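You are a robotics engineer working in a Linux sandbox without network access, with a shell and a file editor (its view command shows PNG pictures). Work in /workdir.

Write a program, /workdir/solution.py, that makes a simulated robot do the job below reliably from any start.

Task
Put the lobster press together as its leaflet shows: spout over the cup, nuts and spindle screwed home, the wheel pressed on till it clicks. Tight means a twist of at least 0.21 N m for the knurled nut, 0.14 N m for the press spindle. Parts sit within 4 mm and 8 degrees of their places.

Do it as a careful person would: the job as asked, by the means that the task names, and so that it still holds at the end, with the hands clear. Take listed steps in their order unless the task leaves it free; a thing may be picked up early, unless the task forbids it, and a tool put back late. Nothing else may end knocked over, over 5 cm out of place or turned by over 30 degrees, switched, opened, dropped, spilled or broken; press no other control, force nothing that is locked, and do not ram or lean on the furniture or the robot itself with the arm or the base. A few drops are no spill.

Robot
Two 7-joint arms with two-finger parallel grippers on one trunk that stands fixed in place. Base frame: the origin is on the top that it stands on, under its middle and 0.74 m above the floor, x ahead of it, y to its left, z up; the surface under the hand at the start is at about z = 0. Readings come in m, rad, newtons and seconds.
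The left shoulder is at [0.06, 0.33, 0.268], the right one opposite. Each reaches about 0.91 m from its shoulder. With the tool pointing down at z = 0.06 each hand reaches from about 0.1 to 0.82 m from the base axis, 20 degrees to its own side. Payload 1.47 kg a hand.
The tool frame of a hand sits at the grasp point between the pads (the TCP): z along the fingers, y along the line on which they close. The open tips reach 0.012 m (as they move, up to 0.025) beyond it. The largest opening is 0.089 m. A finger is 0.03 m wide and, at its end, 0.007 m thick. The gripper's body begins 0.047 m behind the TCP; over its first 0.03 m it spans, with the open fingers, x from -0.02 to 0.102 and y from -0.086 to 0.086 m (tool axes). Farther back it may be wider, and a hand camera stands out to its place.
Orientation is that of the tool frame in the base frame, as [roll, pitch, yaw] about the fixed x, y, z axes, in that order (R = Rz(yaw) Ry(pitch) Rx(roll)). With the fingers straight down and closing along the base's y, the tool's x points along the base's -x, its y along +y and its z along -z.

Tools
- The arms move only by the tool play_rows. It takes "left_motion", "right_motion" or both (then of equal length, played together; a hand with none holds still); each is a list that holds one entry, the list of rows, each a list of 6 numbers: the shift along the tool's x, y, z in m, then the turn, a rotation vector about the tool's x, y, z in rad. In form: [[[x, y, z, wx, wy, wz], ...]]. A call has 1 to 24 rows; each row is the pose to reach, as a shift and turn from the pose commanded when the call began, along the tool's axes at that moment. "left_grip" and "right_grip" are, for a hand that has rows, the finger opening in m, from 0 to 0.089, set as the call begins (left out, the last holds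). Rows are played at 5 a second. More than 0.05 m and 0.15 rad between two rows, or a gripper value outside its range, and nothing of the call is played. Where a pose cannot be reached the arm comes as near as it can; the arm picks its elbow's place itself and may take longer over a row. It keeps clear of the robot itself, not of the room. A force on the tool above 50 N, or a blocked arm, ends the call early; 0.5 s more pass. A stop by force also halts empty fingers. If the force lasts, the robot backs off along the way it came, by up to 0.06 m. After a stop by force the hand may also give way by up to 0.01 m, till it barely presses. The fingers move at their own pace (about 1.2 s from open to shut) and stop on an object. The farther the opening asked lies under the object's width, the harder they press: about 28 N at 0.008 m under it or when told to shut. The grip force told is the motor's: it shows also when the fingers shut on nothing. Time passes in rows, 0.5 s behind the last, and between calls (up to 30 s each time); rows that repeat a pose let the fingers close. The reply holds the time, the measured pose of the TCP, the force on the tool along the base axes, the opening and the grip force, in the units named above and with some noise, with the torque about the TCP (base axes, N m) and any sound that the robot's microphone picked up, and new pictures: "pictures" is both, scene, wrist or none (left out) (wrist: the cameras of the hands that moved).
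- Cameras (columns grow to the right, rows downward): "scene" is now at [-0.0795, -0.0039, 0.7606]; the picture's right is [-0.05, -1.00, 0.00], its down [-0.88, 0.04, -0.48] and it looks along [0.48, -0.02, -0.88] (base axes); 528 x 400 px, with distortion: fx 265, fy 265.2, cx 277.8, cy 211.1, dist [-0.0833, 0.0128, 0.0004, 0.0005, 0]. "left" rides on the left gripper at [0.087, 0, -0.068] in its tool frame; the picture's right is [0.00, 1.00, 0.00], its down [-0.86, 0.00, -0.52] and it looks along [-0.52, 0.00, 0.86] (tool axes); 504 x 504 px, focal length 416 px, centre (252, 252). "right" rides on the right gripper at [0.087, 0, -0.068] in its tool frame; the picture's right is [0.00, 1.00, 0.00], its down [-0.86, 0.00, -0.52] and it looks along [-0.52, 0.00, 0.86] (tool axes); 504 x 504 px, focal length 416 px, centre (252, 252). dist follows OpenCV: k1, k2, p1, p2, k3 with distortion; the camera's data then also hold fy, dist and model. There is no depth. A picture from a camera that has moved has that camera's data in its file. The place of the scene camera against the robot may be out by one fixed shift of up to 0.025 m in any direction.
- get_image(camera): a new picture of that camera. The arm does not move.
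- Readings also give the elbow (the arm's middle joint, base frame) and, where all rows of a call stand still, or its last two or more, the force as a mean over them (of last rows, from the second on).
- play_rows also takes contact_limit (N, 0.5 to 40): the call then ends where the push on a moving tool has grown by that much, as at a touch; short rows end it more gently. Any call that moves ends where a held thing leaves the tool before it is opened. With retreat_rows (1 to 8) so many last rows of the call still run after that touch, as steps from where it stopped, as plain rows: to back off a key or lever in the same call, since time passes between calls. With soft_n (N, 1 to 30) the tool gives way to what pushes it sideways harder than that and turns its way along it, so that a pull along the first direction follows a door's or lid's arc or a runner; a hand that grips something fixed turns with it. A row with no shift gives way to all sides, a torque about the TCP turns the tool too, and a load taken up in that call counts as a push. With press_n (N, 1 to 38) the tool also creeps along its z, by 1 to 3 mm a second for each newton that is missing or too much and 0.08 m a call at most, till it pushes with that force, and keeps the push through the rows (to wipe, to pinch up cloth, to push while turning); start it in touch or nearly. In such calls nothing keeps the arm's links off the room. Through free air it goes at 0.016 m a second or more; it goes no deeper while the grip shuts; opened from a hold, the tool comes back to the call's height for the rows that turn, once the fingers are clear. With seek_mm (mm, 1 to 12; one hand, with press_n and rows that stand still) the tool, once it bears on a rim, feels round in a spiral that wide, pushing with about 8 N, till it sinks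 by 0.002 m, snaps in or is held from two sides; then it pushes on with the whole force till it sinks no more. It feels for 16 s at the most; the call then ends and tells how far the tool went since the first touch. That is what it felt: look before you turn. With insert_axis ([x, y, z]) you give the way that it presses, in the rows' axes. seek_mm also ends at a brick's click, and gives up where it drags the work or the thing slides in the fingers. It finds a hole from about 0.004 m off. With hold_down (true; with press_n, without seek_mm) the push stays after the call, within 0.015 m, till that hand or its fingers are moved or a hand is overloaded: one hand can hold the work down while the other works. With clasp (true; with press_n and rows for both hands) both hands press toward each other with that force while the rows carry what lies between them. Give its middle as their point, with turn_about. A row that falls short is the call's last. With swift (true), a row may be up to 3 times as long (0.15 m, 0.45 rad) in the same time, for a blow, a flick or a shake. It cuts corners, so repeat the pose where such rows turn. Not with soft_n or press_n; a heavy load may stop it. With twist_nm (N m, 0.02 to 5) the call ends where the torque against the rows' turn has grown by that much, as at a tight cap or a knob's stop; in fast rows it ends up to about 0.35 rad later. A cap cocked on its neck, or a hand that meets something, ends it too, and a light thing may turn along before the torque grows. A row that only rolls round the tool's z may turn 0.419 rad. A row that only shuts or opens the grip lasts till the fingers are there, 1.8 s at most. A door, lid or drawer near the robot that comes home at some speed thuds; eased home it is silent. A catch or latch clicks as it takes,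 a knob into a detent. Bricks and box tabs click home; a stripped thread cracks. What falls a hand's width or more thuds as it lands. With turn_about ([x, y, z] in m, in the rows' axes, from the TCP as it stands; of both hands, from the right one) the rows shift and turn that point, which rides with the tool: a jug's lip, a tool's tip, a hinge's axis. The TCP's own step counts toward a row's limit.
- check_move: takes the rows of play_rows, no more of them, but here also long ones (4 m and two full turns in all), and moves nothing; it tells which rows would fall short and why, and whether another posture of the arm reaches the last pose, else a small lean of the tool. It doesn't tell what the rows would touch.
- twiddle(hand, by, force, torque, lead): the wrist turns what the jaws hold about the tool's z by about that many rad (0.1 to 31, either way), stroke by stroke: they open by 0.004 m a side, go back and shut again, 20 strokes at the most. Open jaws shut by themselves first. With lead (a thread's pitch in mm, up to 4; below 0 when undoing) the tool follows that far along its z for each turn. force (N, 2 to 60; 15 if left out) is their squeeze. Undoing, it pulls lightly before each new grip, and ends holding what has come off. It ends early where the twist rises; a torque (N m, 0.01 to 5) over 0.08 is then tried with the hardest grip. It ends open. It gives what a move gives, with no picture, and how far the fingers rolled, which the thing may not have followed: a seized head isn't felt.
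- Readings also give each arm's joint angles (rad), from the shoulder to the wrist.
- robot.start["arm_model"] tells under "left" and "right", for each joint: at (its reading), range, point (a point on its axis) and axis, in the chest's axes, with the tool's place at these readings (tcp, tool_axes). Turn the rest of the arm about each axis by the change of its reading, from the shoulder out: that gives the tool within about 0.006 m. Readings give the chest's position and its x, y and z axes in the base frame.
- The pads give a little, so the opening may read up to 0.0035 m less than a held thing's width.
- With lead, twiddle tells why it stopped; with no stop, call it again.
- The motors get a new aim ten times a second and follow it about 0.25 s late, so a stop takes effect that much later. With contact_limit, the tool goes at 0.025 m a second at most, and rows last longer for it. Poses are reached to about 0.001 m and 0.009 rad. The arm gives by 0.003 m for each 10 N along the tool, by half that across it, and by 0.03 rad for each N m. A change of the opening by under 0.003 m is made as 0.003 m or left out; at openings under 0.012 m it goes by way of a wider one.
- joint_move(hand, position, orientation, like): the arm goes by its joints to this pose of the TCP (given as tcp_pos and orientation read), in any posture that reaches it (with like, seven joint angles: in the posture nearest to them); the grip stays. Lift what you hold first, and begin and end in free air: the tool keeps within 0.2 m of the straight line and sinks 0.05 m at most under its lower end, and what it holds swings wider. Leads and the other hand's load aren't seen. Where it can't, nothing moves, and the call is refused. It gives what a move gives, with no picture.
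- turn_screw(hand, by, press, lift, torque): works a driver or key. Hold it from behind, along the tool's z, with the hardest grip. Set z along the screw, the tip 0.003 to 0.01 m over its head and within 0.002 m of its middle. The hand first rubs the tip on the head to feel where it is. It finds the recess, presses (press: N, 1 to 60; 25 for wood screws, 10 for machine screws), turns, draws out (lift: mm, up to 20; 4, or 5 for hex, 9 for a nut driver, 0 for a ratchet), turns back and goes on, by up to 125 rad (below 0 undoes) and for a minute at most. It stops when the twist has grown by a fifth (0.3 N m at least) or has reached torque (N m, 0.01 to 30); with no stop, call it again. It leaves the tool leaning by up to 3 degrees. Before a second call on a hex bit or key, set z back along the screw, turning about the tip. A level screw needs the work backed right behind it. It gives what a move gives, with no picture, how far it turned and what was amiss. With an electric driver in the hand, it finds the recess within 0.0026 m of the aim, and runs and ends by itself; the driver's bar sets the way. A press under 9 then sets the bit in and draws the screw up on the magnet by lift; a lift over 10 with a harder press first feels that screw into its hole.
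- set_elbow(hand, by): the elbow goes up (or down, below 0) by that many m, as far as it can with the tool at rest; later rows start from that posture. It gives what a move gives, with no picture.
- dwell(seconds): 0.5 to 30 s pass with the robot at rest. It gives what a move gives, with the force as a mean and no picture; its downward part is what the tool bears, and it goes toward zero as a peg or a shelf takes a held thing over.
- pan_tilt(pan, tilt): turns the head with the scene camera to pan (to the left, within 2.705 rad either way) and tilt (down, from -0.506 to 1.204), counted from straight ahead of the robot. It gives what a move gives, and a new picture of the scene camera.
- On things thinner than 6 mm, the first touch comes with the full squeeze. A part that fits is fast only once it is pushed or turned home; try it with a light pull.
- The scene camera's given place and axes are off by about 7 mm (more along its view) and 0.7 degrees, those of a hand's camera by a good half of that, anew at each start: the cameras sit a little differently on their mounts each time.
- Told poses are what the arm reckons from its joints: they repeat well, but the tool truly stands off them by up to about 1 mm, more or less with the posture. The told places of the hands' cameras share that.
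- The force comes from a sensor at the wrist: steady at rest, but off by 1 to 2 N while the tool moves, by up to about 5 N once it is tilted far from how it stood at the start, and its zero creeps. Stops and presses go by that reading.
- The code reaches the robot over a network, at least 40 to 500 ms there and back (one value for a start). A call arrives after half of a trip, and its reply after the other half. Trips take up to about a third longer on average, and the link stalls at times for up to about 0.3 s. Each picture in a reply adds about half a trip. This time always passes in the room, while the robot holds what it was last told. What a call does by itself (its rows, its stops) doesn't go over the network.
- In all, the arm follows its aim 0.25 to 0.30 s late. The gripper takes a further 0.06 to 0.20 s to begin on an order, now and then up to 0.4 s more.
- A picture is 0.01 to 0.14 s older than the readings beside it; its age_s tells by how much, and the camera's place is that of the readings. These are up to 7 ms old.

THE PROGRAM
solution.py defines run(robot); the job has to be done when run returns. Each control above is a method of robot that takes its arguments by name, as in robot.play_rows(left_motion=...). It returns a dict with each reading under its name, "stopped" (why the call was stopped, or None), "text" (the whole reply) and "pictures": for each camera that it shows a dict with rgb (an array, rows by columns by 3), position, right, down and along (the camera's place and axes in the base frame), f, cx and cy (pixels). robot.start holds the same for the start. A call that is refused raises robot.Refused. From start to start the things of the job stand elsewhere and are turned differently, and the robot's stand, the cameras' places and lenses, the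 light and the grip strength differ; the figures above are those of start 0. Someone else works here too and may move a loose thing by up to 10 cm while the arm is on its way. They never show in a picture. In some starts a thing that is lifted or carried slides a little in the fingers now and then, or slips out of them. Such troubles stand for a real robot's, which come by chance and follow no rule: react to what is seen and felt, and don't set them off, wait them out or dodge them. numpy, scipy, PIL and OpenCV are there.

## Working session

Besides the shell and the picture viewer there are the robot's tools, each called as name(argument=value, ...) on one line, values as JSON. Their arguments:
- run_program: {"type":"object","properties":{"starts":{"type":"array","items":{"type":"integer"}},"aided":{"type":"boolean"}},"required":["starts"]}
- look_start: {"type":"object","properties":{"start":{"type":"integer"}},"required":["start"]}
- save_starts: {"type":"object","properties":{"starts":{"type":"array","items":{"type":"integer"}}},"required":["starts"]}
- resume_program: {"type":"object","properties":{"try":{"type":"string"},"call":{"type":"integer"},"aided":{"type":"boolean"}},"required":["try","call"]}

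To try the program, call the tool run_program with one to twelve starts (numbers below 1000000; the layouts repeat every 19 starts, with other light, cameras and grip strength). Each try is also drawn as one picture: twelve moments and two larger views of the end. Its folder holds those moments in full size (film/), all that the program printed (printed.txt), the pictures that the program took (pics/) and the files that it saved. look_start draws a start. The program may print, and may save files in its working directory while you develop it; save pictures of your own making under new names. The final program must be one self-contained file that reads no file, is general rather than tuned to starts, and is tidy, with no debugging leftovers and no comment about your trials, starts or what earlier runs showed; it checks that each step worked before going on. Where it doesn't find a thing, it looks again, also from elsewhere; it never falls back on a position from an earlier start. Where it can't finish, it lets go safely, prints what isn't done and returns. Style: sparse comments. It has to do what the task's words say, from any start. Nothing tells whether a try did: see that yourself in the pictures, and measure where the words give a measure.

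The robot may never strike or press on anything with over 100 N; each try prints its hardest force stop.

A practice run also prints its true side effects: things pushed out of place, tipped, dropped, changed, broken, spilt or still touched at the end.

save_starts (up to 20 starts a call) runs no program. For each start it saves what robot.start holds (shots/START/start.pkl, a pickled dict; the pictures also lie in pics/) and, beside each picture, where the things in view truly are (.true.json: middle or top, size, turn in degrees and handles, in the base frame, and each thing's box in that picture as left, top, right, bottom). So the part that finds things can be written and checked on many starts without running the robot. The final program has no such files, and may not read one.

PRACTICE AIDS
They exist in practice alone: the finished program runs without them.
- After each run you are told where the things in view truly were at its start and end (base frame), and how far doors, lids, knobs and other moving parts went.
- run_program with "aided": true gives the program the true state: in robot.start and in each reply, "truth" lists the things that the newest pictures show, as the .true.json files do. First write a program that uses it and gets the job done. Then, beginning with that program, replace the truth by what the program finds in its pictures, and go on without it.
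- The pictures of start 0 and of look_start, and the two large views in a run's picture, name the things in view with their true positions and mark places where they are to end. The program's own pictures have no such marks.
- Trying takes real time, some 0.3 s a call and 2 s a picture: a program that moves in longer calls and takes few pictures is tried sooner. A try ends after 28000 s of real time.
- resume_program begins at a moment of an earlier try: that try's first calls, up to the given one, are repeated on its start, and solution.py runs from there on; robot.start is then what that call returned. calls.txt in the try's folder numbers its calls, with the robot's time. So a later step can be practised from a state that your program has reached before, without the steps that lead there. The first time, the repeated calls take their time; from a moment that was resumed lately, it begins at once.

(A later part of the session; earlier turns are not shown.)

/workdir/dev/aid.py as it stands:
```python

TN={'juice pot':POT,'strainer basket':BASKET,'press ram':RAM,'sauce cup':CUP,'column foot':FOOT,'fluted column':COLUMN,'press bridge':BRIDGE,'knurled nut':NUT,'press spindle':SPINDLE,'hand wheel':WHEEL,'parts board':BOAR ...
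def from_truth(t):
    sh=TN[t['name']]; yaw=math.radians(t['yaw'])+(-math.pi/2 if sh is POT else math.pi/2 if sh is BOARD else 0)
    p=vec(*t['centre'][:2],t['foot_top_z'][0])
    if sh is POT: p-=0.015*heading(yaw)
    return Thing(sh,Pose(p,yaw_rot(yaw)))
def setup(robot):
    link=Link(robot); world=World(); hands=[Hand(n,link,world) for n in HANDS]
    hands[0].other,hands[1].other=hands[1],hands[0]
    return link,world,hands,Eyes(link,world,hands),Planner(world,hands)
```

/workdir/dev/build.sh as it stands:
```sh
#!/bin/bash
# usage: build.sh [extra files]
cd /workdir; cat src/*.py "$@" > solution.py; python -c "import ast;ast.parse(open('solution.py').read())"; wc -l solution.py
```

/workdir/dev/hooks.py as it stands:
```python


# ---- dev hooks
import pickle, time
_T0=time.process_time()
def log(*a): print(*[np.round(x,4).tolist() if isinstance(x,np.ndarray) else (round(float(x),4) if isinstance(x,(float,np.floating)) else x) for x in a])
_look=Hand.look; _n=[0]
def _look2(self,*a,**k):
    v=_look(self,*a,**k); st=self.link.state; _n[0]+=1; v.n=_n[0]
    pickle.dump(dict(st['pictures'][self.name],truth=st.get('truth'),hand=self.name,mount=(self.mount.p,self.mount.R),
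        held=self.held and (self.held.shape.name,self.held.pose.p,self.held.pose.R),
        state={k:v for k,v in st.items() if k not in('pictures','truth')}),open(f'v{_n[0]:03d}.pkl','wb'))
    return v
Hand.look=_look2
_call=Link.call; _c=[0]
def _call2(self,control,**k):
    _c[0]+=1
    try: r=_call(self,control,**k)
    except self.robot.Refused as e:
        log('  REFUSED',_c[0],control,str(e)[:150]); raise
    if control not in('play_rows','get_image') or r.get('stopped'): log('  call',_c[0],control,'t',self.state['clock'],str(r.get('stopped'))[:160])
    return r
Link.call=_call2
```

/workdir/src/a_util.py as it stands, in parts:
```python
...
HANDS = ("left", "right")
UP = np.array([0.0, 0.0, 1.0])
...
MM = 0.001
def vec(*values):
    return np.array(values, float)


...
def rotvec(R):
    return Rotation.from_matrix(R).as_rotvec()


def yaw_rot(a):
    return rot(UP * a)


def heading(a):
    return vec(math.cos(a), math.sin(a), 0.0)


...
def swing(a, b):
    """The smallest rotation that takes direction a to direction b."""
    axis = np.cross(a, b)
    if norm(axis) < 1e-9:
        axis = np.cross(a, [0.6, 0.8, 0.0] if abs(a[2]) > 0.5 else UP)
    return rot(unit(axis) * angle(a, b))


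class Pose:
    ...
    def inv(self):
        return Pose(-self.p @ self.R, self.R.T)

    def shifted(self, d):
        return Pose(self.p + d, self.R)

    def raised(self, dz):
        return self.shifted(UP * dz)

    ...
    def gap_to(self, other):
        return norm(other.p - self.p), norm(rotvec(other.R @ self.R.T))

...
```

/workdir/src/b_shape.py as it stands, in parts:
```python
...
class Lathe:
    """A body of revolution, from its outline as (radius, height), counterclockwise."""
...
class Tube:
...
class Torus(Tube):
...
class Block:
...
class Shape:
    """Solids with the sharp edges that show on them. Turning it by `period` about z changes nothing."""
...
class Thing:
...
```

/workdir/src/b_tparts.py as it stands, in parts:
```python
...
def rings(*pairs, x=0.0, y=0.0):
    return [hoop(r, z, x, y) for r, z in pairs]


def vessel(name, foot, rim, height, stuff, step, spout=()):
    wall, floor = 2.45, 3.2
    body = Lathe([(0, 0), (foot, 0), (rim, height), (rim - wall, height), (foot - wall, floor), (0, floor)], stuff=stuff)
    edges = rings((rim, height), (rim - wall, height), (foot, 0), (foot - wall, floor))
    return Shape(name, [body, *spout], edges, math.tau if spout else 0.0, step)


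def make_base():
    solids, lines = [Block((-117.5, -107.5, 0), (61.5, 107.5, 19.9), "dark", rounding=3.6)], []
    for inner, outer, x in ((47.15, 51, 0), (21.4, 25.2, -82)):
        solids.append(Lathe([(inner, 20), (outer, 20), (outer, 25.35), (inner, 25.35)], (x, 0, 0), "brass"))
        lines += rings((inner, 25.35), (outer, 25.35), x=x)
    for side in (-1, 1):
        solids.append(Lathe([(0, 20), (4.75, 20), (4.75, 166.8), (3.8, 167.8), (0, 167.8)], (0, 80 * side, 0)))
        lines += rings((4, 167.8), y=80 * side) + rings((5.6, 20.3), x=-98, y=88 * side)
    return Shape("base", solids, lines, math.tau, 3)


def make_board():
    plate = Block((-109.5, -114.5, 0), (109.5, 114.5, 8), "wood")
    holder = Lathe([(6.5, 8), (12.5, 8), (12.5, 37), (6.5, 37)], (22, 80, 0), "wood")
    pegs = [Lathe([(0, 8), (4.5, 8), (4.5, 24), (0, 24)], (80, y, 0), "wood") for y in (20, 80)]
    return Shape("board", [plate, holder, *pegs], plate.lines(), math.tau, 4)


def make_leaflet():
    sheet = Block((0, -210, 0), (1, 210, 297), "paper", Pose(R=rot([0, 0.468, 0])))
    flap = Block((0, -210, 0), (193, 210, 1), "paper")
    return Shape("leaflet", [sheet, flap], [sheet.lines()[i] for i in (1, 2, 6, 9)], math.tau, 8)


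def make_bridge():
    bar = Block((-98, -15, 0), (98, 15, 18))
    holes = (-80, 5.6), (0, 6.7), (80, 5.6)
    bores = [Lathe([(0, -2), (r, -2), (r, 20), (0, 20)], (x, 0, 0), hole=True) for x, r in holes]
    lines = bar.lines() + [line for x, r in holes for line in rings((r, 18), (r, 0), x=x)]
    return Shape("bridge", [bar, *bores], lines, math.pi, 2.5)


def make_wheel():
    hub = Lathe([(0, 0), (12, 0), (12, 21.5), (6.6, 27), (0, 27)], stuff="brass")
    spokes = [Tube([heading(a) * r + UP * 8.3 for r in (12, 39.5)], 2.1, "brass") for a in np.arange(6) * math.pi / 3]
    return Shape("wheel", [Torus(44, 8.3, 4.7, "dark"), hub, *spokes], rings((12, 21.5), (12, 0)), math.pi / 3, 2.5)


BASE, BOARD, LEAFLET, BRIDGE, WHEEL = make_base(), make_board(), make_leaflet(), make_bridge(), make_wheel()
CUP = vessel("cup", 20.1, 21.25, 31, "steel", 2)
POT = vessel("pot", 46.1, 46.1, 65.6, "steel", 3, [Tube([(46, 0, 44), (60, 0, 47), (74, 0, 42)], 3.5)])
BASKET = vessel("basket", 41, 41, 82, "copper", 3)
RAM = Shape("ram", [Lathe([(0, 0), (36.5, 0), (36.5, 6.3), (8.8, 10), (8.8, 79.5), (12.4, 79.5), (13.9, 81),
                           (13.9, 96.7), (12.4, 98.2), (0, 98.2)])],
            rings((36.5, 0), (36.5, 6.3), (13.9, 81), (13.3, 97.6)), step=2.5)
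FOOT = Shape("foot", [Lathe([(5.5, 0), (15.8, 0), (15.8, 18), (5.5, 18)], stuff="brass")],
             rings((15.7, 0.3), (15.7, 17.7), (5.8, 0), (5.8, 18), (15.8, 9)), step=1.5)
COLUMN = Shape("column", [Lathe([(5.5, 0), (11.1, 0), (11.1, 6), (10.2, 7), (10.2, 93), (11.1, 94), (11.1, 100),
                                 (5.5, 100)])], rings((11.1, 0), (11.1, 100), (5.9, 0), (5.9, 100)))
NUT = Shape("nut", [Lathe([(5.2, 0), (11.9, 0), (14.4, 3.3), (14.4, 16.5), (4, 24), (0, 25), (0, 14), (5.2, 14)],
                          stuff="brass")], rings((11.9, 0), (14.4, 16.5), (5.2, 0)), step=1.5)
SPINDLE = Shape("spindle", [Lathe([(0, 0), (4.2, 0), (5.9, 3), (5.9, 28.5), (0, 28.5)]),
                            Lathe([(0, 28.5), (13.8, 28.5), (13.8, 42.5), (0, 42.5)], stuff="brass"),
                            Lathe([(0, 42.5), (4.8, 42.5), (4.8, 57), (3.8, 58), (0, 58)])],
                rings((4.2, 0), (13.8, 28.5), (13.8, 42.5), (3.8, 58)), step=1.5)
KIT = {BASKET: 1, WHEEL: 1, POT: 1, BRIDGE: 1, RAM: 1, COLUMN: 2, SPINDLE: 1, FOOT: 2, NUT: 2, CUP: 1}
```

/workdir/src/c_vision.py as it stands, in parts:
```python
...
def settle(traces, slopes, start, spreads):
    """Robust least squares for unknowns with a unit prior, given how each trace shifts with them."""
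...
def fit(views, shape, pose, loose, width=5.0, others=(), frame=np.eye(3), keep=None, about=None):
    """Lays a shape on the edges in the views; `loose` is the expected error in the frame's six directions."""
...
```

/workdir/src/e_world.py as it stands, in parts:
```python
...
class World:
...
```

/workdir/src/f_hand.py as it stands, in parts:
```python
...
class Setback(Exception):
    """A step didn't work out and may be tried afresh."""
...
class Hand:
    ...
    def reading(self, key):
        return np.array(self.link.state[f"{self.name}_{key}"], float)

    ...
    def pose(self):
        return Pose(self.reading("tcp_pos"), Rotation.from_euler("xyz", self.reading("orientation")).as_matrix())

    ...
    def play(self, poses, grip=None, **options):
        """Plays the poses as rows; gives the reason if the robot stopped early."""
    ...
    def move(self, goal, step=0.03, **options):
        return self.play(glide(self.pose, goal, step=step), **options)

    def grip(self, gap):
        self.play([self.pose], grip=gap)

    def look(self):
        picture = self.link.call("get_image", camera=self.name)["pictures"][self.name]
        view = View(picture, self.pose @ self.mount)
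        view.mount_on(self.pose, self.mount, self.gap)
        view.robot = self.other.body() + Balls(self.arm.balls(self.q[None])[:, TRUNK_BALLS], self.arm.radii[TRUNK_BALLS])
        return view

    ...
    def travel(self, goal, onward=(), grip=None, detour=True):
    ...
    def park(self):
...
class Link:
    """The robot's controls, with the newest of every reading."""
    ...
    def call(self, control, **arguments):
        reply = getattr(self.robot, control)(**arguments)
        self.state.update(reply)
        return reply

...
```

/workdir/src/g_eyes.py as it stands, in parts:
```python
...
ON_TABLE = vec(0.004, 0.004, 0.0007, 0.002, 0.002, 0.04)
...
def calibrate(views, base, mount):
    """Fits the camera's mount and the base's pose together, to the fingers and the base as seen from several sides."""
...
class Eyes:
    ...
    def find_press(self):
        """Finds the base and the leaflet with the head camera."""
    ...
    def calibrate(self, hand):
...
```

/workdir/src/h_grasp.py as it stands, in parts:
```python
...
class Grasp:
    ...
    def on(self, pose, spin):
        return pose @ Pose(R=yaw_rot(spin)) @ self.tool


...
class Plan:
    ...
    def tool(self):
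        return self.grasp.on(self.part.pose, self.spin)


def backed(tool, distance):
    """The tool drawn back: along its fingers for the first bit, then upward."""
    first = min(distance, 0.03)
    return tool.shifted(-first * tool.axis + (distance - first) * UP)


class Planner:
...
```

View /workdir/tmp/a.png

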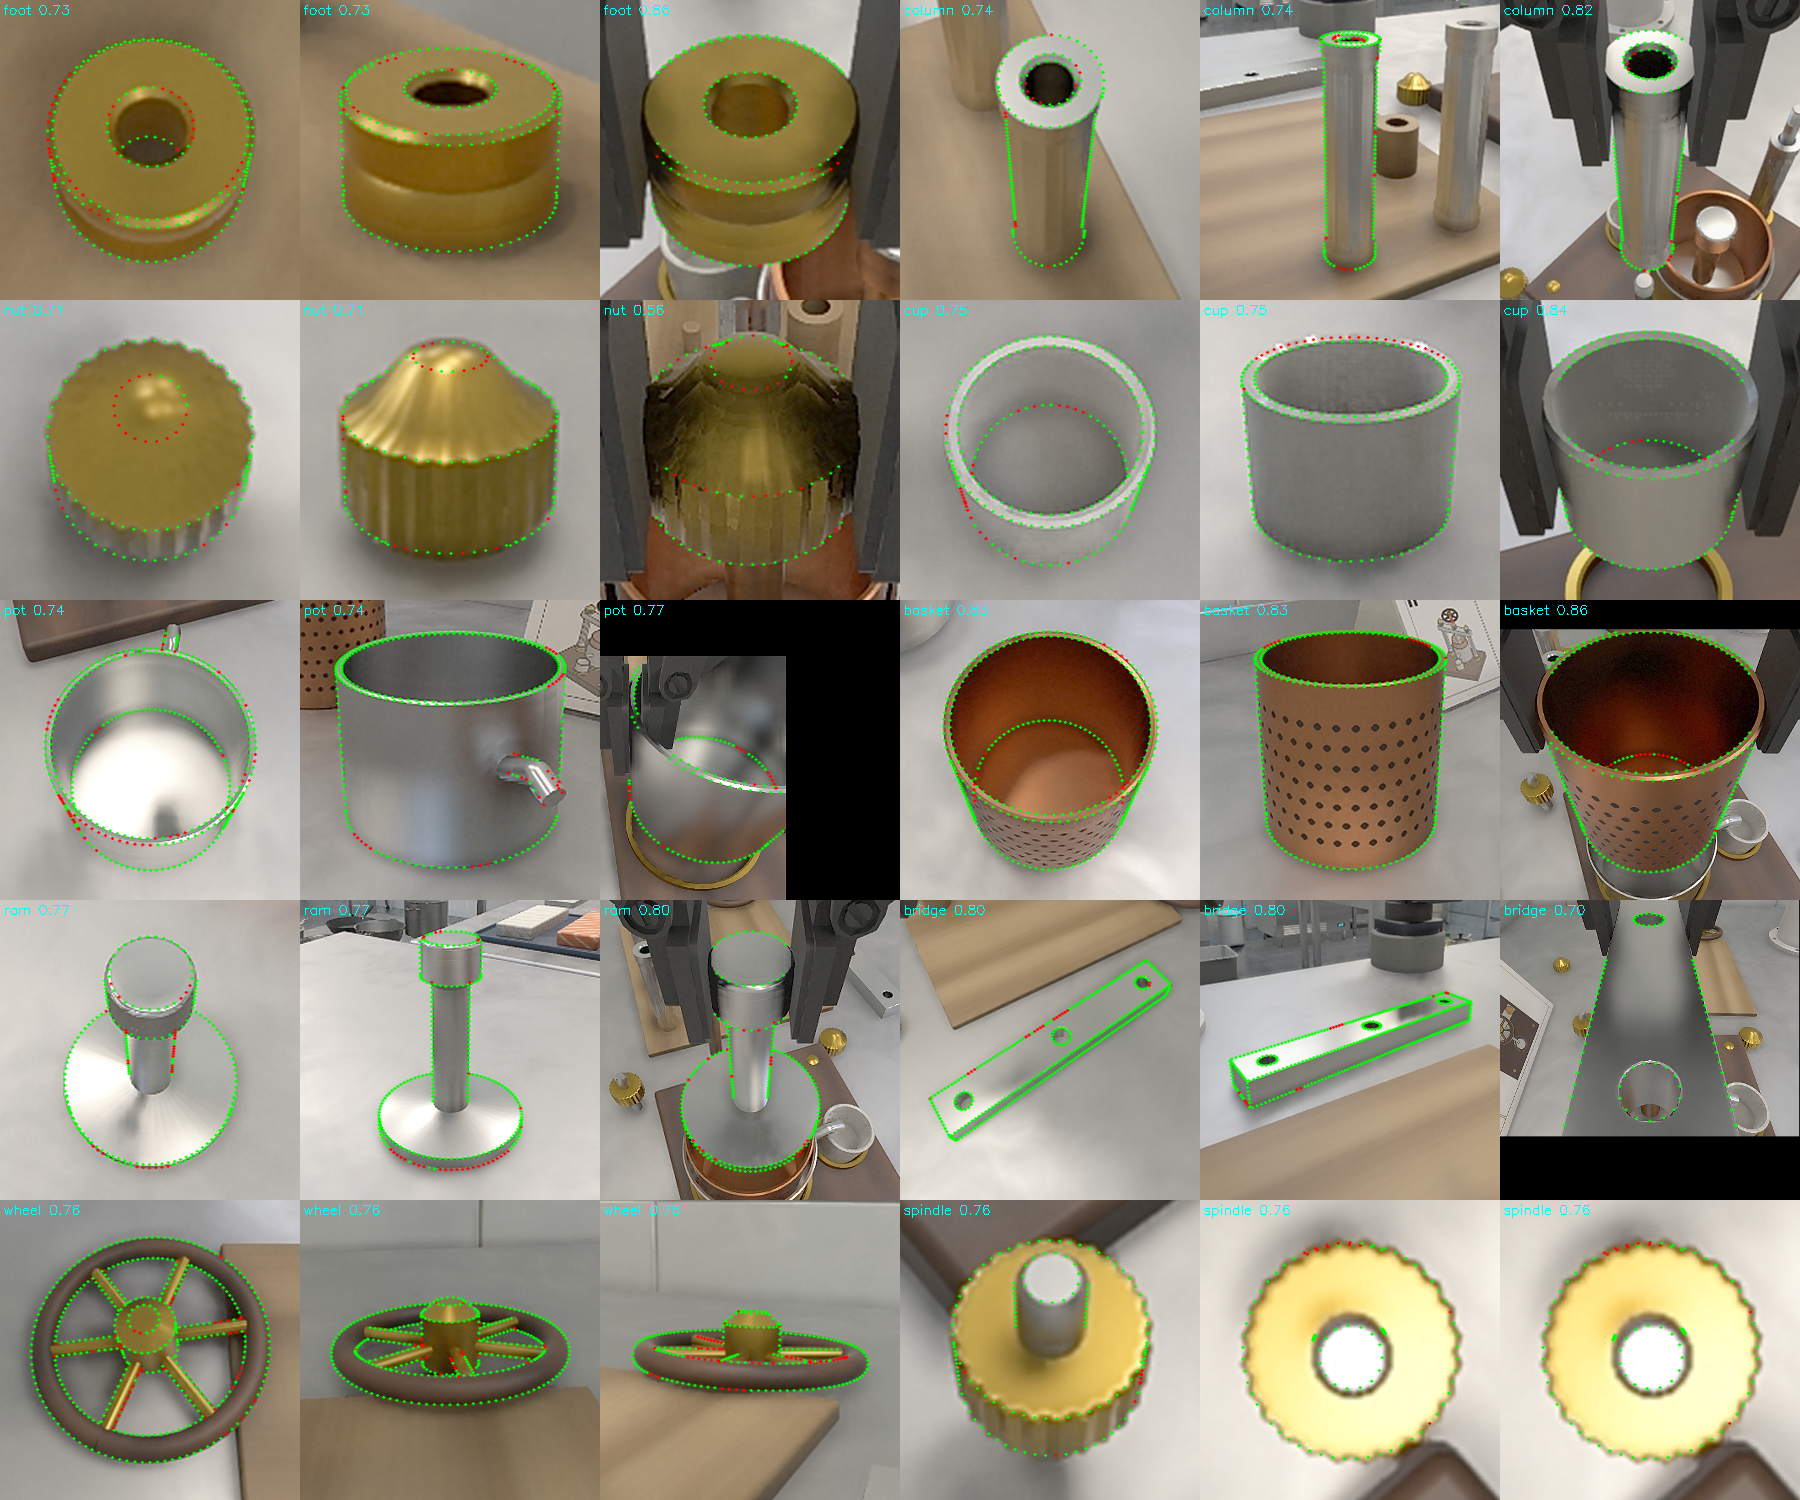

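```bash
cd /workdir; python - <<'E'
s=open('src/b_tparts.py').read()
old=s[s.index('def vessel('):s.index('def make_base')]
s=s.replace(old,'''def vessel(name, foot, rim, height, stuff, step, spout=()):
    inner, floor = rim - 2.45, (foot - 2.35, 3.8)
    body = Lathe([(0, 0), (foot - 1.6, 0), (foot, 1.6), (rim, height), (inner, height), floor, (0, floor[1])], stuff=stuff)
    edges = rings((rim, height), (inner, height), (foot, 1.6), floor)
    return Shape(name, [body, *spout], edges, math.tau if spout else 0.0, step)


''')
old=s[s.index('def make_bridge'):s.index('KIT =')]
s=s.replace(old,'''def make_bridge():
    bar = Block((-97.6, -14.7, 0), (97.6, 14.7, 17.7))
    holes = (-80, 5.85), (0, 6.75), (80, 5.85)
    bores = [Lathe([(0, -2), (r, -2), (r, 20), (0, 20)], (x, 0, 0), hole=True) for x, r in holes]
    lines = bar.lines() + [line for x, r in holes for line in rings((r, 17.7), (r, 0), x=x)]
    return Shape("bridge", [bar, *bores], lines, math.pi, 2.5)


def make_wheel():
    hub = Lathe([(0, 0), (11.9, 0), (11.9, 22), (6, 27), (0, 27)], stuff="brass")
    spokes = [Tube([heading(a) * r + UP * 8.8 for r in (12, 39.5)], 2.5, "brass") for a in np.arange(6) * math.pi / 3]
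    return Shape("wheel", [Torus(43.9, 8.8, 4.7, "dark"), hub, *spokes], rings((11.9, 22), (11.9, 0)), math.pi / 3, 2.5)


BASE, BOARD, LEAFLET, BRIDGE, WHEEL = make_base(), make_board(), make_leaflet(), make_bridge(), make_wheel()
CUP = vessel("cup", 20.05, 21.3, 30.8, "steel", 2)
POT = vessel("pot", 45.85, 45.85, 65.7, "steel", 3, [Tube([(46, 0, 41.7), (62, 0, 46), (74, 0, 41)], 3.5)])
BASKET = vessel("basket", 41, 41, 81.8, "copper", 3)
RAM = Shape("ram", [Lathe([(0, 0), (35.3, 0), (36.3, 1), (36.3, 6), (8.9, 10), (8.9, 79), (14, 79), (14, 95.7),
                           (12.5, 97.2), (0, 97.2)])], rings((36.3, 0.7), (36.3, 6), (14, 79), (12.5, 97.2)), step=2.5)
FOOT = Shape("foot", [Lathe([(6.5, 0), (15, 0), (15.8, 1), (15.8, 17), (15, 18), (6.6, 18), (5.6, 17), (5.6, 1)],
                            stuff="brass")],
             rings((15, 18), (6.6, 18), (15.8, 17), (15.8, 1), (15, 0), (6.6, 0)), step=1.5)
COLUMN = Shape("column", [Lathe([(6.6, 0), (11.5, 0), (11.5, 6), (10.5, 7), (10.5, 93), (11.5, 94), (11.5, 99.8),
                                 (6.6, 99.8), (5.5, 98.6), (5.5, 1.2)])],
               rings((11.5, 0), (11.5, 99.8), (6.6, 0), (6.6, 99.8), (5.5, 98.6), (5.5, 1.2)))
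NUT = Shape("nut", [Lathe([(5.2, 0), (11.2, 0), (14.4, 2.9), (14.4, 16), (9.5, 20), (5, 24), (0, 25), (0, 14), (5.2, 14)],
                          stuff="brass")], rings((14.4, 2.9), (14.4, 16), (5.2, 0)), step=1.5)
SPINDLE = Shape("spindle", [Lathe([(0, 0), (4.2, 0), (5.9, 3), (5.9, 28.2), (0, 28.2)]),
                            Lathe([(0, 28.2), (13.7, 28.2), (13.7, 42.4), (0, 42.4)], stuff="brass"),
                            Lathe([(0, 42.4), (4.85, 42.4), (4.85, 56.7), (3.7, 57.7), (0, 57.7)])],
                rings((4.2, 0), (13.7, 28.2), (13.7, 42.4), (3.7, 57.7)), step=1.5)
''')
open('src/b_tparts.py','w').write(s)
E
cat > src/j_job.py <<'E'


# ---------------------------------------------------------------- the job

class Step:
    """A part's place on the base; it starts to engage `lead` above it and is let go of `drop` above it (mm)."""

    def __init__(self, shape, place, lead, yaw=0.0, drop=0, pitch=0.0, torque=0.0):
        self.shape, self.place = shape, Pose(vec(*place) * MM, yaw_rot(yaw))
        self.lead, self.drop, self.pitch, self.torque = lead * MM, drop * MM, pitch, torque


STEPS = [Step(CUP, (-82, 0, 20), 5.5), Step(POT, (0, 0, 20), 5.5, math.pi), Step(BASKET, (0, 0, 24), 62),
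         Step(RAM, (0, 0, 28), 78),
         *(Step(FOOT, (0, y, 20), 148, drop=88) for y in (80, -80)),
         *(Step(COLUMN, (0, y, 38), 130) for y in (80, -80)),
         Step(BRIDGE, (0, 0, 138), 30, math.pi / 2),
         *(Step(NUT, (0, y, 156), 12, pitch=1.5, torque=0.3) for y in (80, -80)),
         Step(SPINDLE, (0, 0, 127.8), 28, pitch=3.0, torque=0.2), Step(WHEEL, (0, 0, 170.2), 15.5)]


class Job:
    def __init__(self, robot):
        self.link, self.world = Link(robot), World()
        self.hands = [Hand(name, self.link, self.world) for name in HANDS]
        self.hands[0].other, self.hands[1].other = self.hands[1], self.hands[0]
        self.eyes, self.planner = Eyes(self.link, self.world, self.hands), Planner(self.world, self.hands)

    def take(self, plan):
        hand, part = plan.hand, plan.part
        hand.other.park()
        hand.travel(backed(plan.tool, 0.11), [backed(plan.tool, 0.03), plan.tool], grip=plan.opening)
        views = [hand.look()]
        self.eyes.confirm(part, views)
        hand.move(backed(plan.tool, 0.04))
        views.append(hand.look())
        self.eyes.confirm(part, views)
        hand.move(backed(plan.tool, 0.012))
        if hand.move(plan.tool, step=0.004, contact_limit=5) and hand.pose.gap_to(plan.tool)[0] > 0.003:
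            raise Setback("the fingers met something")
        hand.grip(0.0)
        if abs(hand.gap - plan.grasp.width) > 0.003:
            raise Setback("the fingers missed the part")
        held, planned = hand.pose.inv() @ part.pose, plan.tool.inv() @ part.pose
        held.p[1] = planned.p[1]
        hand.held = Thing(part.shape, held)
        self.world.loose.remove(part)
        hand.move(hand.pose.raised(0.04), step=0.012)

    def aligned(self, hand, goal):
        """The tool pose, near the present one, that puts the held part at the goal."""
        now, shape = hand.pose @ hand.held.pose, hand.held.shape
        R = swing(now.axis, goal.axis)
        if shape in (POT, BRIDGE):
            turn = Pose(R=goal.R @ (R @ now.R).T).yaw
            R = yaw_rot((turn + shape.period / 2) % shape.period - shape.period / 2) @ R
        return Pose(goal.p, R @ now.R) @ hand.held.pose.inv()

    def bring(self, plan, step):
        """Carries the part to just above its place; gives the tool pose at which it will be seated."""
        hand = plan.hand
        goal = hand.site @ step.place
        end = plan.grasp.on(goal, plan.end_spin)
        hand.travel(end.raised(step.lead + 0.03), [end.raised(step.drop)])
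        self.eyes.check_hold(hand)
        end = self.aligned(hand, goal)
        hand.move(end.raised(step.lead + 0.012))
        hand.settle(end.raised(step.lead + 0.004))
        return end

    def slide_on(self, hand, step, end):
        entered = end.raised(max(step.lead - 0.01, -0.003))
        hand.sink(entered.p[2], 0.002, 6)
        note(hand, "entered", end)
        if hand.pose.p[2] > end.p[2] + step.lead - 0.0035:
            hand.seek(8, 3)
            note(hand, "sought", end)
        if hand.pose.p[2] > end.p[2] + step.lead - 0.0035:
            raise Setback("the part doesn't go on")
        target = end.p[2] + step.drop
        for _ in range(4):
            if hand.pose.p[2] < target + 0.0015:
                break
            if hand.pose.p[2] > target + 0.008:
                hand.sink(target + 0.005, 0.005, 9)
                note(hand, "slid", end)
            if hand.pose.p[2] < target + 0.008:
                hand.sink(target - (0 if step.drop else 0.003), 0.002, 7)
                note(hand, "seated", end)
                break
            hand.relax()

    def let_go(self, hand, opening):
        hand.grip(opening)
        hand.held = None
        hand.move(backed(hand.pose, 0.075), step=0.02)
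E
python - <<'E'
s=open('/workdir/src/f_hand.py').read()
s=s.replace('''    def grip(self, gap):''','''    def settle(self, goal):
        """Moves to the goal and takes out what is left of the error."""
        for _ in range(3):
            self.move(goal)
            shift, turn = self.pose.gap_to(goal)
            if shift < 0.0004 and turn < 0.0025:
                break

    def sink(self, height, step, limit):
        """Goes straight down to a height, or until something pushes back."""
        start = self.pose
        count = max(2, math.ceil((start.p[2] - height) / step))
        return self.play([start.raised((height - start.p[2]) * (i + 1) / count) for i in range(count)], contact_limit=limit)

    def seek(self, force, width):
        return self.play([self.pose] * 4, press_n=force, seek_mm=width, insert_axis=(-UP @ self.pose.R).tolist())

    def relax(self):
        """Gives way to the sideways force on the tool."""
        self.link.call("dwell", seconds=0.5)
        push = self.reading("contact_force") * [1, 1, 0]
        self.move(self.pose.shifted(np.clip(0.00015 * push, -0.002, 0.002) + 0.001 * UP))

    def grip(self, gap):''')
open('/workdir/src/f_hand.py','w').write(s)
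s=open('/workdir/src/g_eyes.py').read()
s+='''
    def confirm(self, part, views):
        loose = ON_TABLE.copy()
        if part.shape is WHEEL:
            loose[2:5] = 0.003, 0.08, 0.08
        found = fit(views, part.shape, part.pose, loose, 8 if len(views) == 1 else 3)
        log("   fit", (found.pose.p - part.pose.p) * 1000, found.score)
        part.pose = found.pose

    def check_hold(self, hand):
        view, held = hand.look(), hand.held
        pad = hand.pose((0, 0, 0.015))
        found = fit([view], held.shape, hand.pose @ held.pose, vec(0.001, 0.0003, 0.001, 0.003, 0.003, 0.003), 4,
                    frame=hand.pose.R, about=pad)
        free = fit([view], held.shape, found.pose, vec(0.003, 0.001, 0.003, 0.02, 0.05, 0.02), 4, frame=hand.pose.R, about=pad)
        for f in (found, free):
            d = hand.pose.inv() @ f.pose
            log("   inhand", (d.p - held.pose.p) * 1000, rotvec(d.R @ held.pose.R.T) * 1000, f.score, view.n)
        held.pose = hand.pose.inv() @ found.pose
'''
open('/workdir/src/g_eyes.py','w').write(s)
E
cat >> dev/hooks.py <<'E'
def note(hand,tag,end=None):
    s=hand.link.state; t=s.get('text','')
    log('   ',tag,'#',_c[0],'t',s['clock'],None if end is None else ((hand.pose.p-end.p)*1000).round(1),None if end is None else (rotvec(hand.pose.R@end.R.T)*1000).round(),'F',hand.reading('contact_force'),'T',hand.reading('torque'),'gap',hand.gap,extra(t))
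def extra(t): return [l for l in t.split('\n') if not l.startswith(('left_','right_','clock','chest','head pan','left joints','right joints'))]
def snap(job,**more):
    w=job.world; P=lambda p:(p.p,p.R); T=lambda t:t and (t.shape.name,P(t.pose))
    pickle.dump(dict(arm=job.link.state['arm_model'],base=T(w.base),board=T(w.board),leaflet=T(w.leaflet),loose=[T(t) for t in w.loose],placed=[T(t) for t in w.placed],
      hands=[(P(h.mount),h.site and P(h.site),T(h.held),h.parked) for h in job.hands],more=more),open(f's{_c[0]:03d}.pkl','wb'))
def restore(robot,blob):
    import base64; d=pickle.loads(base64.b64decode(blob)); S={s.name:s for s in [*KIT,BASE,BOARD,LEAFLET]}; T=lambda t:t and Thing(S[t[0]],Pose(*t[1]))
    robot.start['arm_model']=d['arm']; robot.start['pictures']={h:robot.get_image(camera=h)['pictures'][h] for h in HANDS}
    job=Job(robot); w=job.world; w.base,w.board,w.leaflet=T(d['base']),T(d['board']),T(d['leaflet']); w.loose=[T(t) for t in d['loose']]; w.placed=[T(t) for t in d['placed']]
    for h,(m,s,held,p) in zip(job.hands,d['hands']): h.mount,h.site,h.held,h.parked=Pose(*m),s and Pose(*s),T(held),p
    return job,d['more']
E
sed -i 's/^def setup(robot):/def setup_old(robot):/' dev/aid.py
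cat > dev/p_phys.py <<'E'

def fetch(job,step):
    goal=(job.world.base.pose@step.place).raised(step.drop); t0=time.process_time()
    plans=[job.planner.plan(p,goal,[0] if step.pitch else [0,.35,-.35,-.6,.6]) for p in job.world.loose if p.shape is step.shape]
    plan=min((p for p in plans if p),key=lambda p:p.cost)
    log('==',step.shape.name,plan.hand.name,'cost',plan.cost,'lean',plan.grasp.lean,'#',_c[0]); snap(job)
    job.take(plan); end=job.bring(plan,step); note(plan.hand,'above',end); snap(job,end=(end.p,end.R),hand=plan.hand.name)
    return plan,end
def run(robot):
    job=Job(robot); world,eyes=job.world,job.eyes; eyes.find_press()
    T=[from_truth(t) for t in robot.start['truth'] if t['name'] in TN]
    world.board=[t for t in T if t.shape is BOARD][0]; world.loose=[t for t in T if t.shape is not BOARD]
    for hand in job.hands[::-1]: eyes.calibrate(hand); log(hand.name,hand.site.p,hand.site.yaw)
    for step in STEPS:
        plan,end=fetch(job,step); hand=plan.hand
        if step.pitch: break
        job.slide_on(hand,step,end); job.let_go(hand,plan.release)
        goal=hand.site@step.place
        v=hand.look(); f=fit([v],step.shape,goal,vec(.002,.002,.002,.01,.01,.03),4,[world.base,*world.placed]); log('   placed',(f.pose.p-goal.p)*1000,f.score,f.seen)
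        world.placed.append(Thing(step.shape,goal))
    hand.sink(end.p[2],0.001,5); note(hand,'down',end); snap(job,end=(end.p,end.R),hand=plan.hand.name)
    for i in range(3):
        job.link.call('twiddle',hand=hand.name,by=20.0,lead=1.5,torque=0.3); note(hand,'twiddle',end)
        hand.look(); log([t for t in job.link.state['truth'] if 'nut' in t['name']])
E
dev/build.sh dev/hooks.py dev/aid.py dev/p_phys.py
```

```text
1473 solution.py
```

run_program(starts=[0], aided=true)

```text
start 0: the program ran to its end; ended at 560 s after 221 calls; force stops 0; side effects: none; picture: runs/012_start0/film.png
truly, at the start (base frame, m): juice pot middle [0.39, 0.245, 0.033], turned -28.0 degrees; strainer basket middle [0.463, 0.413, 0.041], turned -158.0 degrees; press ram middle [0.278, 0.39, 0.049], turned -132.0 degrees; sauce cup middle [0.149, 0.093, 0.016], turned 6.0 degrees; column foot middle [0.392, -0.283, 0.017], turned -138.0 degrees; fluted column middle [0.415, -0.142, 0.058], turned -91.0 degrees; column foot middle [0.219, 0.099, 0.009], turned 83.0 degrees; fluted column middle [0.413, -0.202, 0.058], turned -91.0 degrees; press bridge middle [0.173, -0.17, 0.009], turned -85.0 degrees; knurled nut middle [0.253, -0.055, 0.013], turned 127.0 degrees; knurled nut middle [0.55, -0.223, 0.013], turned 85.0 degrees; press spindle middle [0.468, -0.053, 0.029], turned -169.0 degrees; hand wheel middle [0.268, -0.368, 0.015], turned -25.0 degrees; lobster press leaflet middle [0.619, 0.095, 0.133], turned -87.0 degrees; parts board middle [0.333, -0.22, 0.019], turned -91.0 degrees
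truly, at the end (base frame, m): juice pot middle [0.371, 0.054, 0.053], turned -91.0 degrees; strainer basket middle [0.385, 0.053, 0.065], turned -170.0 degrees; press ram middle [0.385, 0.053, 0.077], turned -129.0 degrees; sauce cup middle [0.304, 0.055, 0.036], turned 10.0 degrees; column foot middle [0.386, -0.026, 0.029], turned -134.0 degrees; fluted column middle [0.385, 0.134, 0.088], turned -90.0 degrees; column foot middle [0.386, 0.134, 0.029], turned 76.0 degrees; fluted column middle [0.386, -0.026, 0.088], turned -91.0 degrees; press bridge middle [0.386, 0.053, 0.147], turned -90.0 degrees; knurled nut middle [0.386, 0.134, 0.168], turned 174.0 degrees; knurled nut middle [0.55, -0.223, 0.013], turned 85.0 degrees; press spindle middle [0.468, -0.053, 0.029], turned -169.0 degrees; hand wheel middle [0.268, -0.367, 0.015], turned -25.0 degrees; lobster press leaflet middle [0.619, 0.095, 0.133], turned -87.0 degrees; parts board middle [0.333, -0.22, 0.019], turned -91.0 degrees
-2.0, 1.0, -1.0] F [-0.5, -0.3, 1.2] T [0.03, -0.09, 0.06] gap 0.03 []
   placed [0.6277, 1.5876, 1.1597] 0.8919 0.6565
== nut left cost 0.4927 lean 0 # 200
   fit [0.6325, 0.4234, 0.2464] 0.7588
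   fit [0.1637, 0.066, 0.1578] 0.7123
   inhand [0.1332, 0.0731, -0.4151] [0.0214, -0.3668, -0.0031] 0.5392 45
   inhand [-0.0821, 0.1161, -0.5367] [1.4205, -24.2413, -0.2253] 0.5566 45
    above # 214 t 403.4 [0.1, 0.3, 16.3] [0.0, 1.0, 3.0] F [-0.3, -0.4, -0.5] T [0.05, -0.02, 0.02] gap 0.0285 []
  call 215 play_rows t 406.5 stopped in row 11 (left hand): the force on the tool changed by as much as was asked; the commanded pose now lies on the row's line, as far along as the tool go
    down # 215 t 406.5 [0.2, 0.6, 9.1] [0.0, 1.0, 3.0] F [-0.2, -0.4, 0.7] T [0.06, -0.02, 0.02] gap 0.0285 ["stopped in row 11 (left hand): the force on the tool changed by as much as was asked; the commanded pose now lies on the row's line, as far along as the tool got"]
  call 216 twiddle t 470.5 None
    twiddle # 216 t 470.5 [0.4, 0.2, 4.3] [-3.0, -26.0, 2127.0] F [-0.2, -0.5, 0.3] T [0.07, -0.01, 0.02] gap 0.0437 ['fingers rolled: 20.001', 'strokes: 7']
[{'name': 'knurled nut', 'centre': [0.386, 0.134, 0.173], 'size': [0.029, 0.029, 0.025], 'yaw': 136.0, 'tilt': 0, 'foot_top_z': [0.16, 0.185]}, {'name': 'knurled nut', 'centre': [0.55, -0.223, 0.013], 'size': [0.029, 0.029, 0.025], 'yaw': 85.0, 'tilt': 0, 'foot_top_z': [0.0, 0.025]}]
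  call 218 twiddle t 536.1 None
    twiddle # 218 t 536.1 [-0.3, -0.3, -1.2] [5.0, -15.0, 539.0] F [-0.3, -0.3, 0.5] T [0.05, -0.01, 0.0] gap 0.0425 ['fingers rolled: 17.279', 'strokes: 7']
[{'name': 'knurled nut', 'centre': [0.386, 0.134, 0.169], 'size': [0.029, 0.029, 0.025], 'yaw': -134.0, 'tilt': 0, 'foot_top_z': [0.156, 0.181]}, {'name': 'knurled nut', 'centre': [0.55, -0.223, 0.013], 'size': [0.029, 0.029, 0.025], 'yaw': 85.0, 'tilt': 0, 'foot_top_z': [0.0, 0.025]}]
  call 220 twiddle t 559.8 the twist at the wrist rose to the torque asked for
    twiddle # 220 t 559.8 [-0.0, -0.5, -1.6] [1.0, 15.0, -2453.0] F [-0.4, -0.4, 0.6] T [0.04, -0.03, 0.01] gap 0.0425 ['fingers rolled: 0.716', 'strokes: 2', 'stopped: the twist at the wrist rose to the torque asked for']
[{'name': 'knurled nut', 'centre': [0.386, 0.134, 0.168], 'size': [0.029, 0.029, 0.025], 'yaw': 174.0, 'tilt': 0, 'foot_top_z': [0.156, 0.181]}, {'name': 'knurled nut', 'centre': [0.55, -0.223, 0.013], 'size': [0.029, 0.029, 0.025], 'yaw': 85.0, 'tilt': 0, 'foot_top_z': [0.0, 0.025]}]
```

```bash
cd /workdir; cut -c1-190 runs/012_start0/printed.txt | sed 's/stopped in row \([0-9]*\).*/STOP \1/; s/\["STOP/STOP/' | grep -v '  call' | head -105; ls runs/012_start0 | grep '^s' | tr '\n' ' '; ls runs/012_start0 | grep -v pkl
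```

```text
right [0.3853, 0.0541, 0.0001] 0.0016
left [0.3859, 0.0541, 0.0005] 0.0007
== cup right cost 0.5445 lean 0 # 15
   fit [-0.6385, 0.0472, -0.3176] 0.745
   fit [-0.0418, 0.2411, -0.7512] 0.7603
   inhand [0.1977, -0.0757, -0.1992] [0.2402, -3.3379, -0.001] 0.7493 9
   inhand [-0.087, -0.0939, -0.1136] [0.9404, -10.1504, -0.2934] 0.7687 9
    above # 30 t 69.2 [-0.8, 0.5, 9.6] [2.0, 2.0, 2.0] F [-0.2, -0.2, -0.5] T [0.02, -0.01, 0.01] gap 0.0425 []
    entered # 31 t 71.4 [0.1, 0.4, -1.6] [2.0, 2.0, 2.0] F [-0.4, -1.0, 3.0] T [-0.01, 0.03, 0.02] gap 0.0425 []
   placed [0.5011, 0.4561, -0.2648] 0.7945 1.0
== pot left cost 0.3179 lean 0 # 34
   fit [-0.4538, 0.1887, -0.2583] 0.7757
   fit [-0.133, 0.1854, -0.1528] 0.7329
   inhand [-0.4786, 0.862, -0.3753] [-0.7782, 0.6269, -0.1102] 0.7276 13
   inhand [-0.433, 1.0208, -0.4455] [-1.9377, 0.7786, 1.1684] 0.745 13
    above # 50 t 106.0 [-0.1, -0.3, 9.0] [-5.0, 2.0, -5.0] F [-0.2, -0.2, -2.7] T [0.0, -0.14, 0.01] gap 0.0056 []
    entered # 51 t 108.3 [0.5, -0.4, -0.3] [-5.0, 2.0, -5.0] F [0.0, -0.4, -2.5] T [0.02, -0.13, 0.01] gap 0.0056 STOP 6
   placed [0.6794, 0.0985, -0.1066] 0.7493 0.9453
== basket left cost 0.5007 lean 0 # 54
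   fit [-0.846, 0.4612, 0.1964] 0.9138
   fit [-0.1012, -0.0008, -0.4886] 0.8318
   inhand [0.6066, 0.0411, -0.0877] [-0.4202, 2.7428, -0.0062] 0.8121 17
   inhand [0.6574, 0.0501, -0.1011] [-0.5793, 3.3045, -0.3316] 0.8135 17
    above # 68 t 139.3 [0.1, -0.2, 65.9] [1.0, 0.0, -0.0] F [0.1, -0.3, -1.7] T [0.04, 0.03, 0.0] gap 0.0818 []
    entered # 69 t 141.5 [-0.1, -0.3, 52.2] [1.0, 0.0, -0.0] F [0.1, -0.3, -1.6] T [0.03, 0.02, 0.0] gap 0.0818 []
    slid # 70 t 144.4 [0.5, -0.1, 4.6] [1.0, 0.0, -0.0] F [-0.1, -0.1, -1.6] T [0.0, 0.0, 0.01] gap 0.0818 []
    seated # 71 t 146.0 [1.1, -0.6, -0.5] [1.0, 0.0, -0.0] F [-1.0, 0.9, 3.0] T [0.01, 0.04, 0.01] gap 0.0818 []
   placed [0.6693, -0.882, -0.7631] 0.7671 0.8477
== ram left cost 1.1993 lean 0 # 74
   fit [-0.7203, -0.5926, 0.5978] 0.7765
   fit [0.1916, 0.3028, 0.6604] 0.7877
   inhand [0.1071, -0.0223, 0.3724] [0.9538, -2.0417, 0.0075] 0.7733 21
   inhand [0.1102, -0.0385, 0.2444] [1.6171, -3.9049, 0.1289] 0.7777 21
    above # 88 t 174.8 [-0.4, 0.1, 82.0] [6.0, 5.0, 0.0] F [-0.2, -0.3, -1.8] T [0.02, -0.03, 0.0] gap 0.0281 []
    entered # 89 t 177.0 [-0.6, 0.2, 67.0] [7.0, 6.0, 0.0] F [-0.1, -0.5, -1.7] T [0.05, -0.04, 0.0] gap 0.0281 []
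    slid # 90 t 180.5 [-0.3, -0.2, 4.7] [7.0, 6.0, 0.0] F [0.0, -0.2, -1.6] T [0.0, 0.01, 0.01] gap 0.0281 []
    seated # 91 t 182.1 [0.1, -0.6, 0.9] [6.0, 5.0, 0.0] F [-0.2, -0.1, -0.5] T [0.02, 0.03, 0.01] gap 0.0281 STOP 4
   placed [-0.734, -0.0117, 1.5215] 0.7002 0.6425
== foot right cost 0.3519 lean 0 # 94
   fit [-0.1125, -0.6975, 0.3062] 0.8515
   fit [0.2606, -0.0452, 0.5046] 0.8002
   inhand [0.0191, 0.0109, 0.6624] [-0.1751, -0.1032, -0.0116] 0.8707 25
   inhand [-0.0461, 0.0261, 0.7192] [-1.4262, -0.9021, -0.5245] 0.8718 25
    above # 110 t 216.1 [0.1, -0.5, 151.3] [2.0, -2.0, -3.0] F [-0.1, -0.4, -0.9] T [0.06, -0.01, 0.0] gap 0.0314 []
    entered # 111 t 218.3 [0.1, -0.2, 137.7] [2.0, -2.0, -3.0] F [-0.3, -0.4, -0.9] T [0.05, -0.05, 0.02] gap 0.0314 []
    slid # 112 t 220.8 [0.1, -0.1, 93.2] [2.0, -2.0, -3.0] F [0.1, -1.0, -0.9] T [0.06, -0.05, 0.01] gap 0.0314 []
    seated # 113 t 222.3 [0.3, -0.1, 87.5] [2.0, -2.0, -3.0] F [-0.1, -0.7, -0.9] T [0.07, -0.04, 0.01] gap 0.0314 []
   placed [-0.4809, 0.1569, -0.8979] 0.7328 0.9005
== foot right cost 0.6086 lean 0 # 116
   fit [0.3409, -0.2443, -0.4161] 0.7314
   fit [0.0212, -0.1312, -0.2794] 0.7473
   inhand [0.8279, 0.0363, -0.78] [0.2935, -0.1426, -0.0] 0.8448 29
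   inhand [0.9713, 0.0055, -0.9113] [2.9348, 0.6444, 0.1536] 0.8454 29
    above # 131 t 252.4 [-0.0, 0.6, 151.9] [-3.0, -6.0, -1.0] F [0.0, -0.6, -0.9] T [0.09, 0.0, 0.01] gap 0.0314 []
    entered # 132 t 254.6 [-0.3, -0.7, 138.1] [-3.0, -5.0, -1.0] F [-0.2, -0.7, -0.9] T [0.1, -0.04, 0.02] gap 0.0314 []
    slid # 133 t 257.4 [-0.2, -0.5, 93.1] [-3.0, -5.0, -1.0] F [0.0, -0.6, -0.9] T [0.07, -0.02, 0.01] gap 0.0314 []
    seated # 134 t 258.8 [0.1, -0.1, 87.8] [-3.0, -6.0, -1.0] F [-0.2, -0.5, -0.8] T [0.07, -0.02, 0.01] gap 0.0314 []
   placed [0.119, 0.2755, -0.6398] 0.7115 0.9052
== column right cost 0.1751 lean 0 # 137
   fit [-0.6314, 0.0114, 0.0468] 0.8149
   fit [-0.1717, -0.0468, -0.0775] 0.8382
   inhand [-0.1212, 0.2546, 0.12] [-0.0979, -1.0694, -0.0025] 0.8897 33
   inhand [-0.1501, 0.2491, -0.0093] [0.2146, -3.0494, 0.122] 0.895 33
    above # 151 t 284.1 [-0.4, 0.2, 133.9] [-4.0, 5.0, 2.0] F [-0.2, -0.7, -1.7] T [0.11, -0.04, 0.01] gap 0.0218 []
    entered # 152 t 286.3 [0.1, 0.2, 119.7] [-4.0, 5.0, 2.0] F [-0.1, -0.7, -2.1] T [0.11, -0.01, 0.0] gap 0.0218 []
    slid # 153 t 291.7 [0.0, 0.2, 5.1] [-4.0, 5.0, 2.0] F [0.1, -0.6, -1.8] T [0.12, -0.07, 0.01] gap 0.0218 []
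    seated # 154 t 293.5 [0.3, 0.3, -0.1] [-6.0, 7.0, 2.0] F [-0.9, -2.1, 3.6] T [-0.01, 0.04, 0.01] gap 0.0218 []
   placed [-0.9294, -0.1535, -0.5903] 0.8185 0.9032
== column right cost 0.1747 lean 0 # 157
   fit [-0.1323, -0.1764, 0.1034] 0.7814
   fit [0.0629, 0.0781, 0.4595] 0.7958
   inhand [-0.5545, 0.6064, 0.4507] [-4.6818, -0.9364, -0.0073] 0.7916 37
   inhand [-0.6674, 0.7742, 0.5066] [-7.1578, -1.4655, 0.179] 0.8071 37
    above # 171 t 319.7 [0.2, 0.0, 134.1] [2.0, 1.0, -0.0] F [-0.1, -0.5, -1.8] T [0.08, -0.01, -0.01] gap 0.0218 []
    entered # 172 t 322.1 [-0.0, 0.1, 119.4] [2.0, 1.0, -0.0] F [0.0, -0.3, -1.9] T [0.04, 0.01, 0.01] gap 0.0218 []
    slid # 173 t 327.5 [0.2, -0.2, 5.5] [2.0, 1.0, -0.0] F [-0.1, -0.6, -1.7] T [0.09, -0.01, 0.01] gap 0.0218 []
    seated # 174 t 329.3 [0.3, -0.3, -0.1] [1.0, 2.0, -0.0] F [-1.4, -1.7, 3.8] T [0.02, 0.08, 0.01] gap 0.0218 []
   placed [0.6674, -0.6265, 0.6083] 0.7986 0.9194
== bridge left cost 1.6137 lean 0.35 # 177
   fit [0.0433, 1.3619, 0.3175] 0.8801
   fit [0.1874, -1.0768, -0.4523] 0.8068
   inhand [-0.0812, 0.057, 0.0957] [0.4427, -1.3119, 0.3895] 0.6689 41
   inhand [-0.0993, 0.0165, 0.0968] [2.8078, -1.7733, -0.3124] 0.675 41
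    above # 194 t 369.4 [-0.2, -0.4, 33.2] [1.0, 4.0, -3.0] F [-0.2, -0.2, -2.0] T [0.05, -0.03, 0.05] gap 0.03 []
    entered # 195 t 371.7 [-0.2, -0.6, 20.7] [1.0, 2.0, -2.0] F [-0.5, -0.3, -2.3] T [0.04, -0.06, 0.04] gap 0.03 []
    slid # 196 t 373.3 [0.1, -0.1, 5.0] [1.0, 2.0, -2.0] F [-0.3, -0.5, -2.4] T [0.08, -0.03, 0.04] gap 0.03 []
    seated # 197 t 375.1 [0.6, -0.8, -1.0] [-2.0, 1.0, -1.0] F [-0.5, -0.3, 1.2] T [0.03, -0.09, 0.06] gap 0.03 []
   placed [0.6277, 1.5876, 1.1597] 0.8919 0.6565
== nut left cost 0.4927 lean 0 # 200
   fit [0.6325, 0.4234, 0.2464] 0.7588
   fit [0.1637, 0.066, 0.1578] 0.7123
   inhand [0.1332, 0.0731, -0.4151] [0.0214, -0.3668, -0.0031] 0.5392 45
   inhand [-0.0821, 0.1161, -0.5367] [1.4205, -24.2413, -0.2253] 0.5566 45
    above # 214 t 403.4 [0.1, 0.3, 16.3] [0.0, 1.0, 3.0] F [-0.3, -0.4, -0.5] T [0.05, -0.02, 0.02] gap 0.0285 []
    down # 215 t 406.5 [0.2, 0.6, 9.1] [0.0, 1.0, 3.0] F [-0.2, -0.4, 0.7] T [0.06, -0.02, 0.02] gap 0.0285 STOP 11
    twiddle # 216 t 470.5 [0.4, 0.2, 4.3] [-3.0, -26.0, 2127.0] F [-0.2, -0.5, 0.3] T [0.07, -0.01, 0.02] gap 0.0437 ['fingers rolled: 20.001', 'strokes: 7']
[{'name': 'knurled nut', 'centre': [0.386, 0.134, 0.173], 'size': [0.029, 0.029, 0.025], 'yaw': 136.0, 'tilt': 0, 'foot_top_z': [0.16, 0.185]}, {'name': 'knurled nut', 'centre': [0.55, -0.22
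    twiddle # 218 t 536.1 [-0.3, -0.3, -1.2] [5.0, -15.0, 539.0] F [-0.3, -0.3, 0.5] T [0.05, -0.01, 0.0] gap 0.0425 ['fingers rolled: 17.279', 'strokes: 7']
[{'name': 'knurled nut', 'centre': [0.386, 0.134, 0.169], 'size': [0.029, 0.029, 0.025], 'yaw': -134.0, 'tilt': 0, 'foot_top_z': [0.156, 0.181]}, {'name': 'knurled nut', 'centre': [0.55, -0.
    twiddle # 220 t 559.8 [-0.0, -0.5, -1.6] [1.0, 15.0, -2453.0] F [-0.4, -0.4, 0.6] T [0.04, -0.03, 0.01] gap 0.0425 ['fingers rolled: 0.716', 'strokes: 2', 'stopped: the twist at the wris
[{'name': 'knurled nut', 'centre': [0.386, 0.134, 0.168], 'size': [0.029, 0.029, 0.025], 'yaw': 174.0, 'tilt': 0, 'foot_top_z': [0.156, 0.181]}, {'name': 'knurled nut', 'centre': [0.55, -0.2
s015.pkl s030.pkl s034.pkl s050.pkl s054.pkl s068.pkl s074.pkl s088.pkl s094.pkl s110.pkl s116.pkl s131.pkl s137.pkl s151.pkl s157.pkl s171.pkl s177.pkl s194.pkl s200.pkl s214.pkl s215.pkl solution.py calls.txt
film
film.png
pics
printed.txt
solution.py
```

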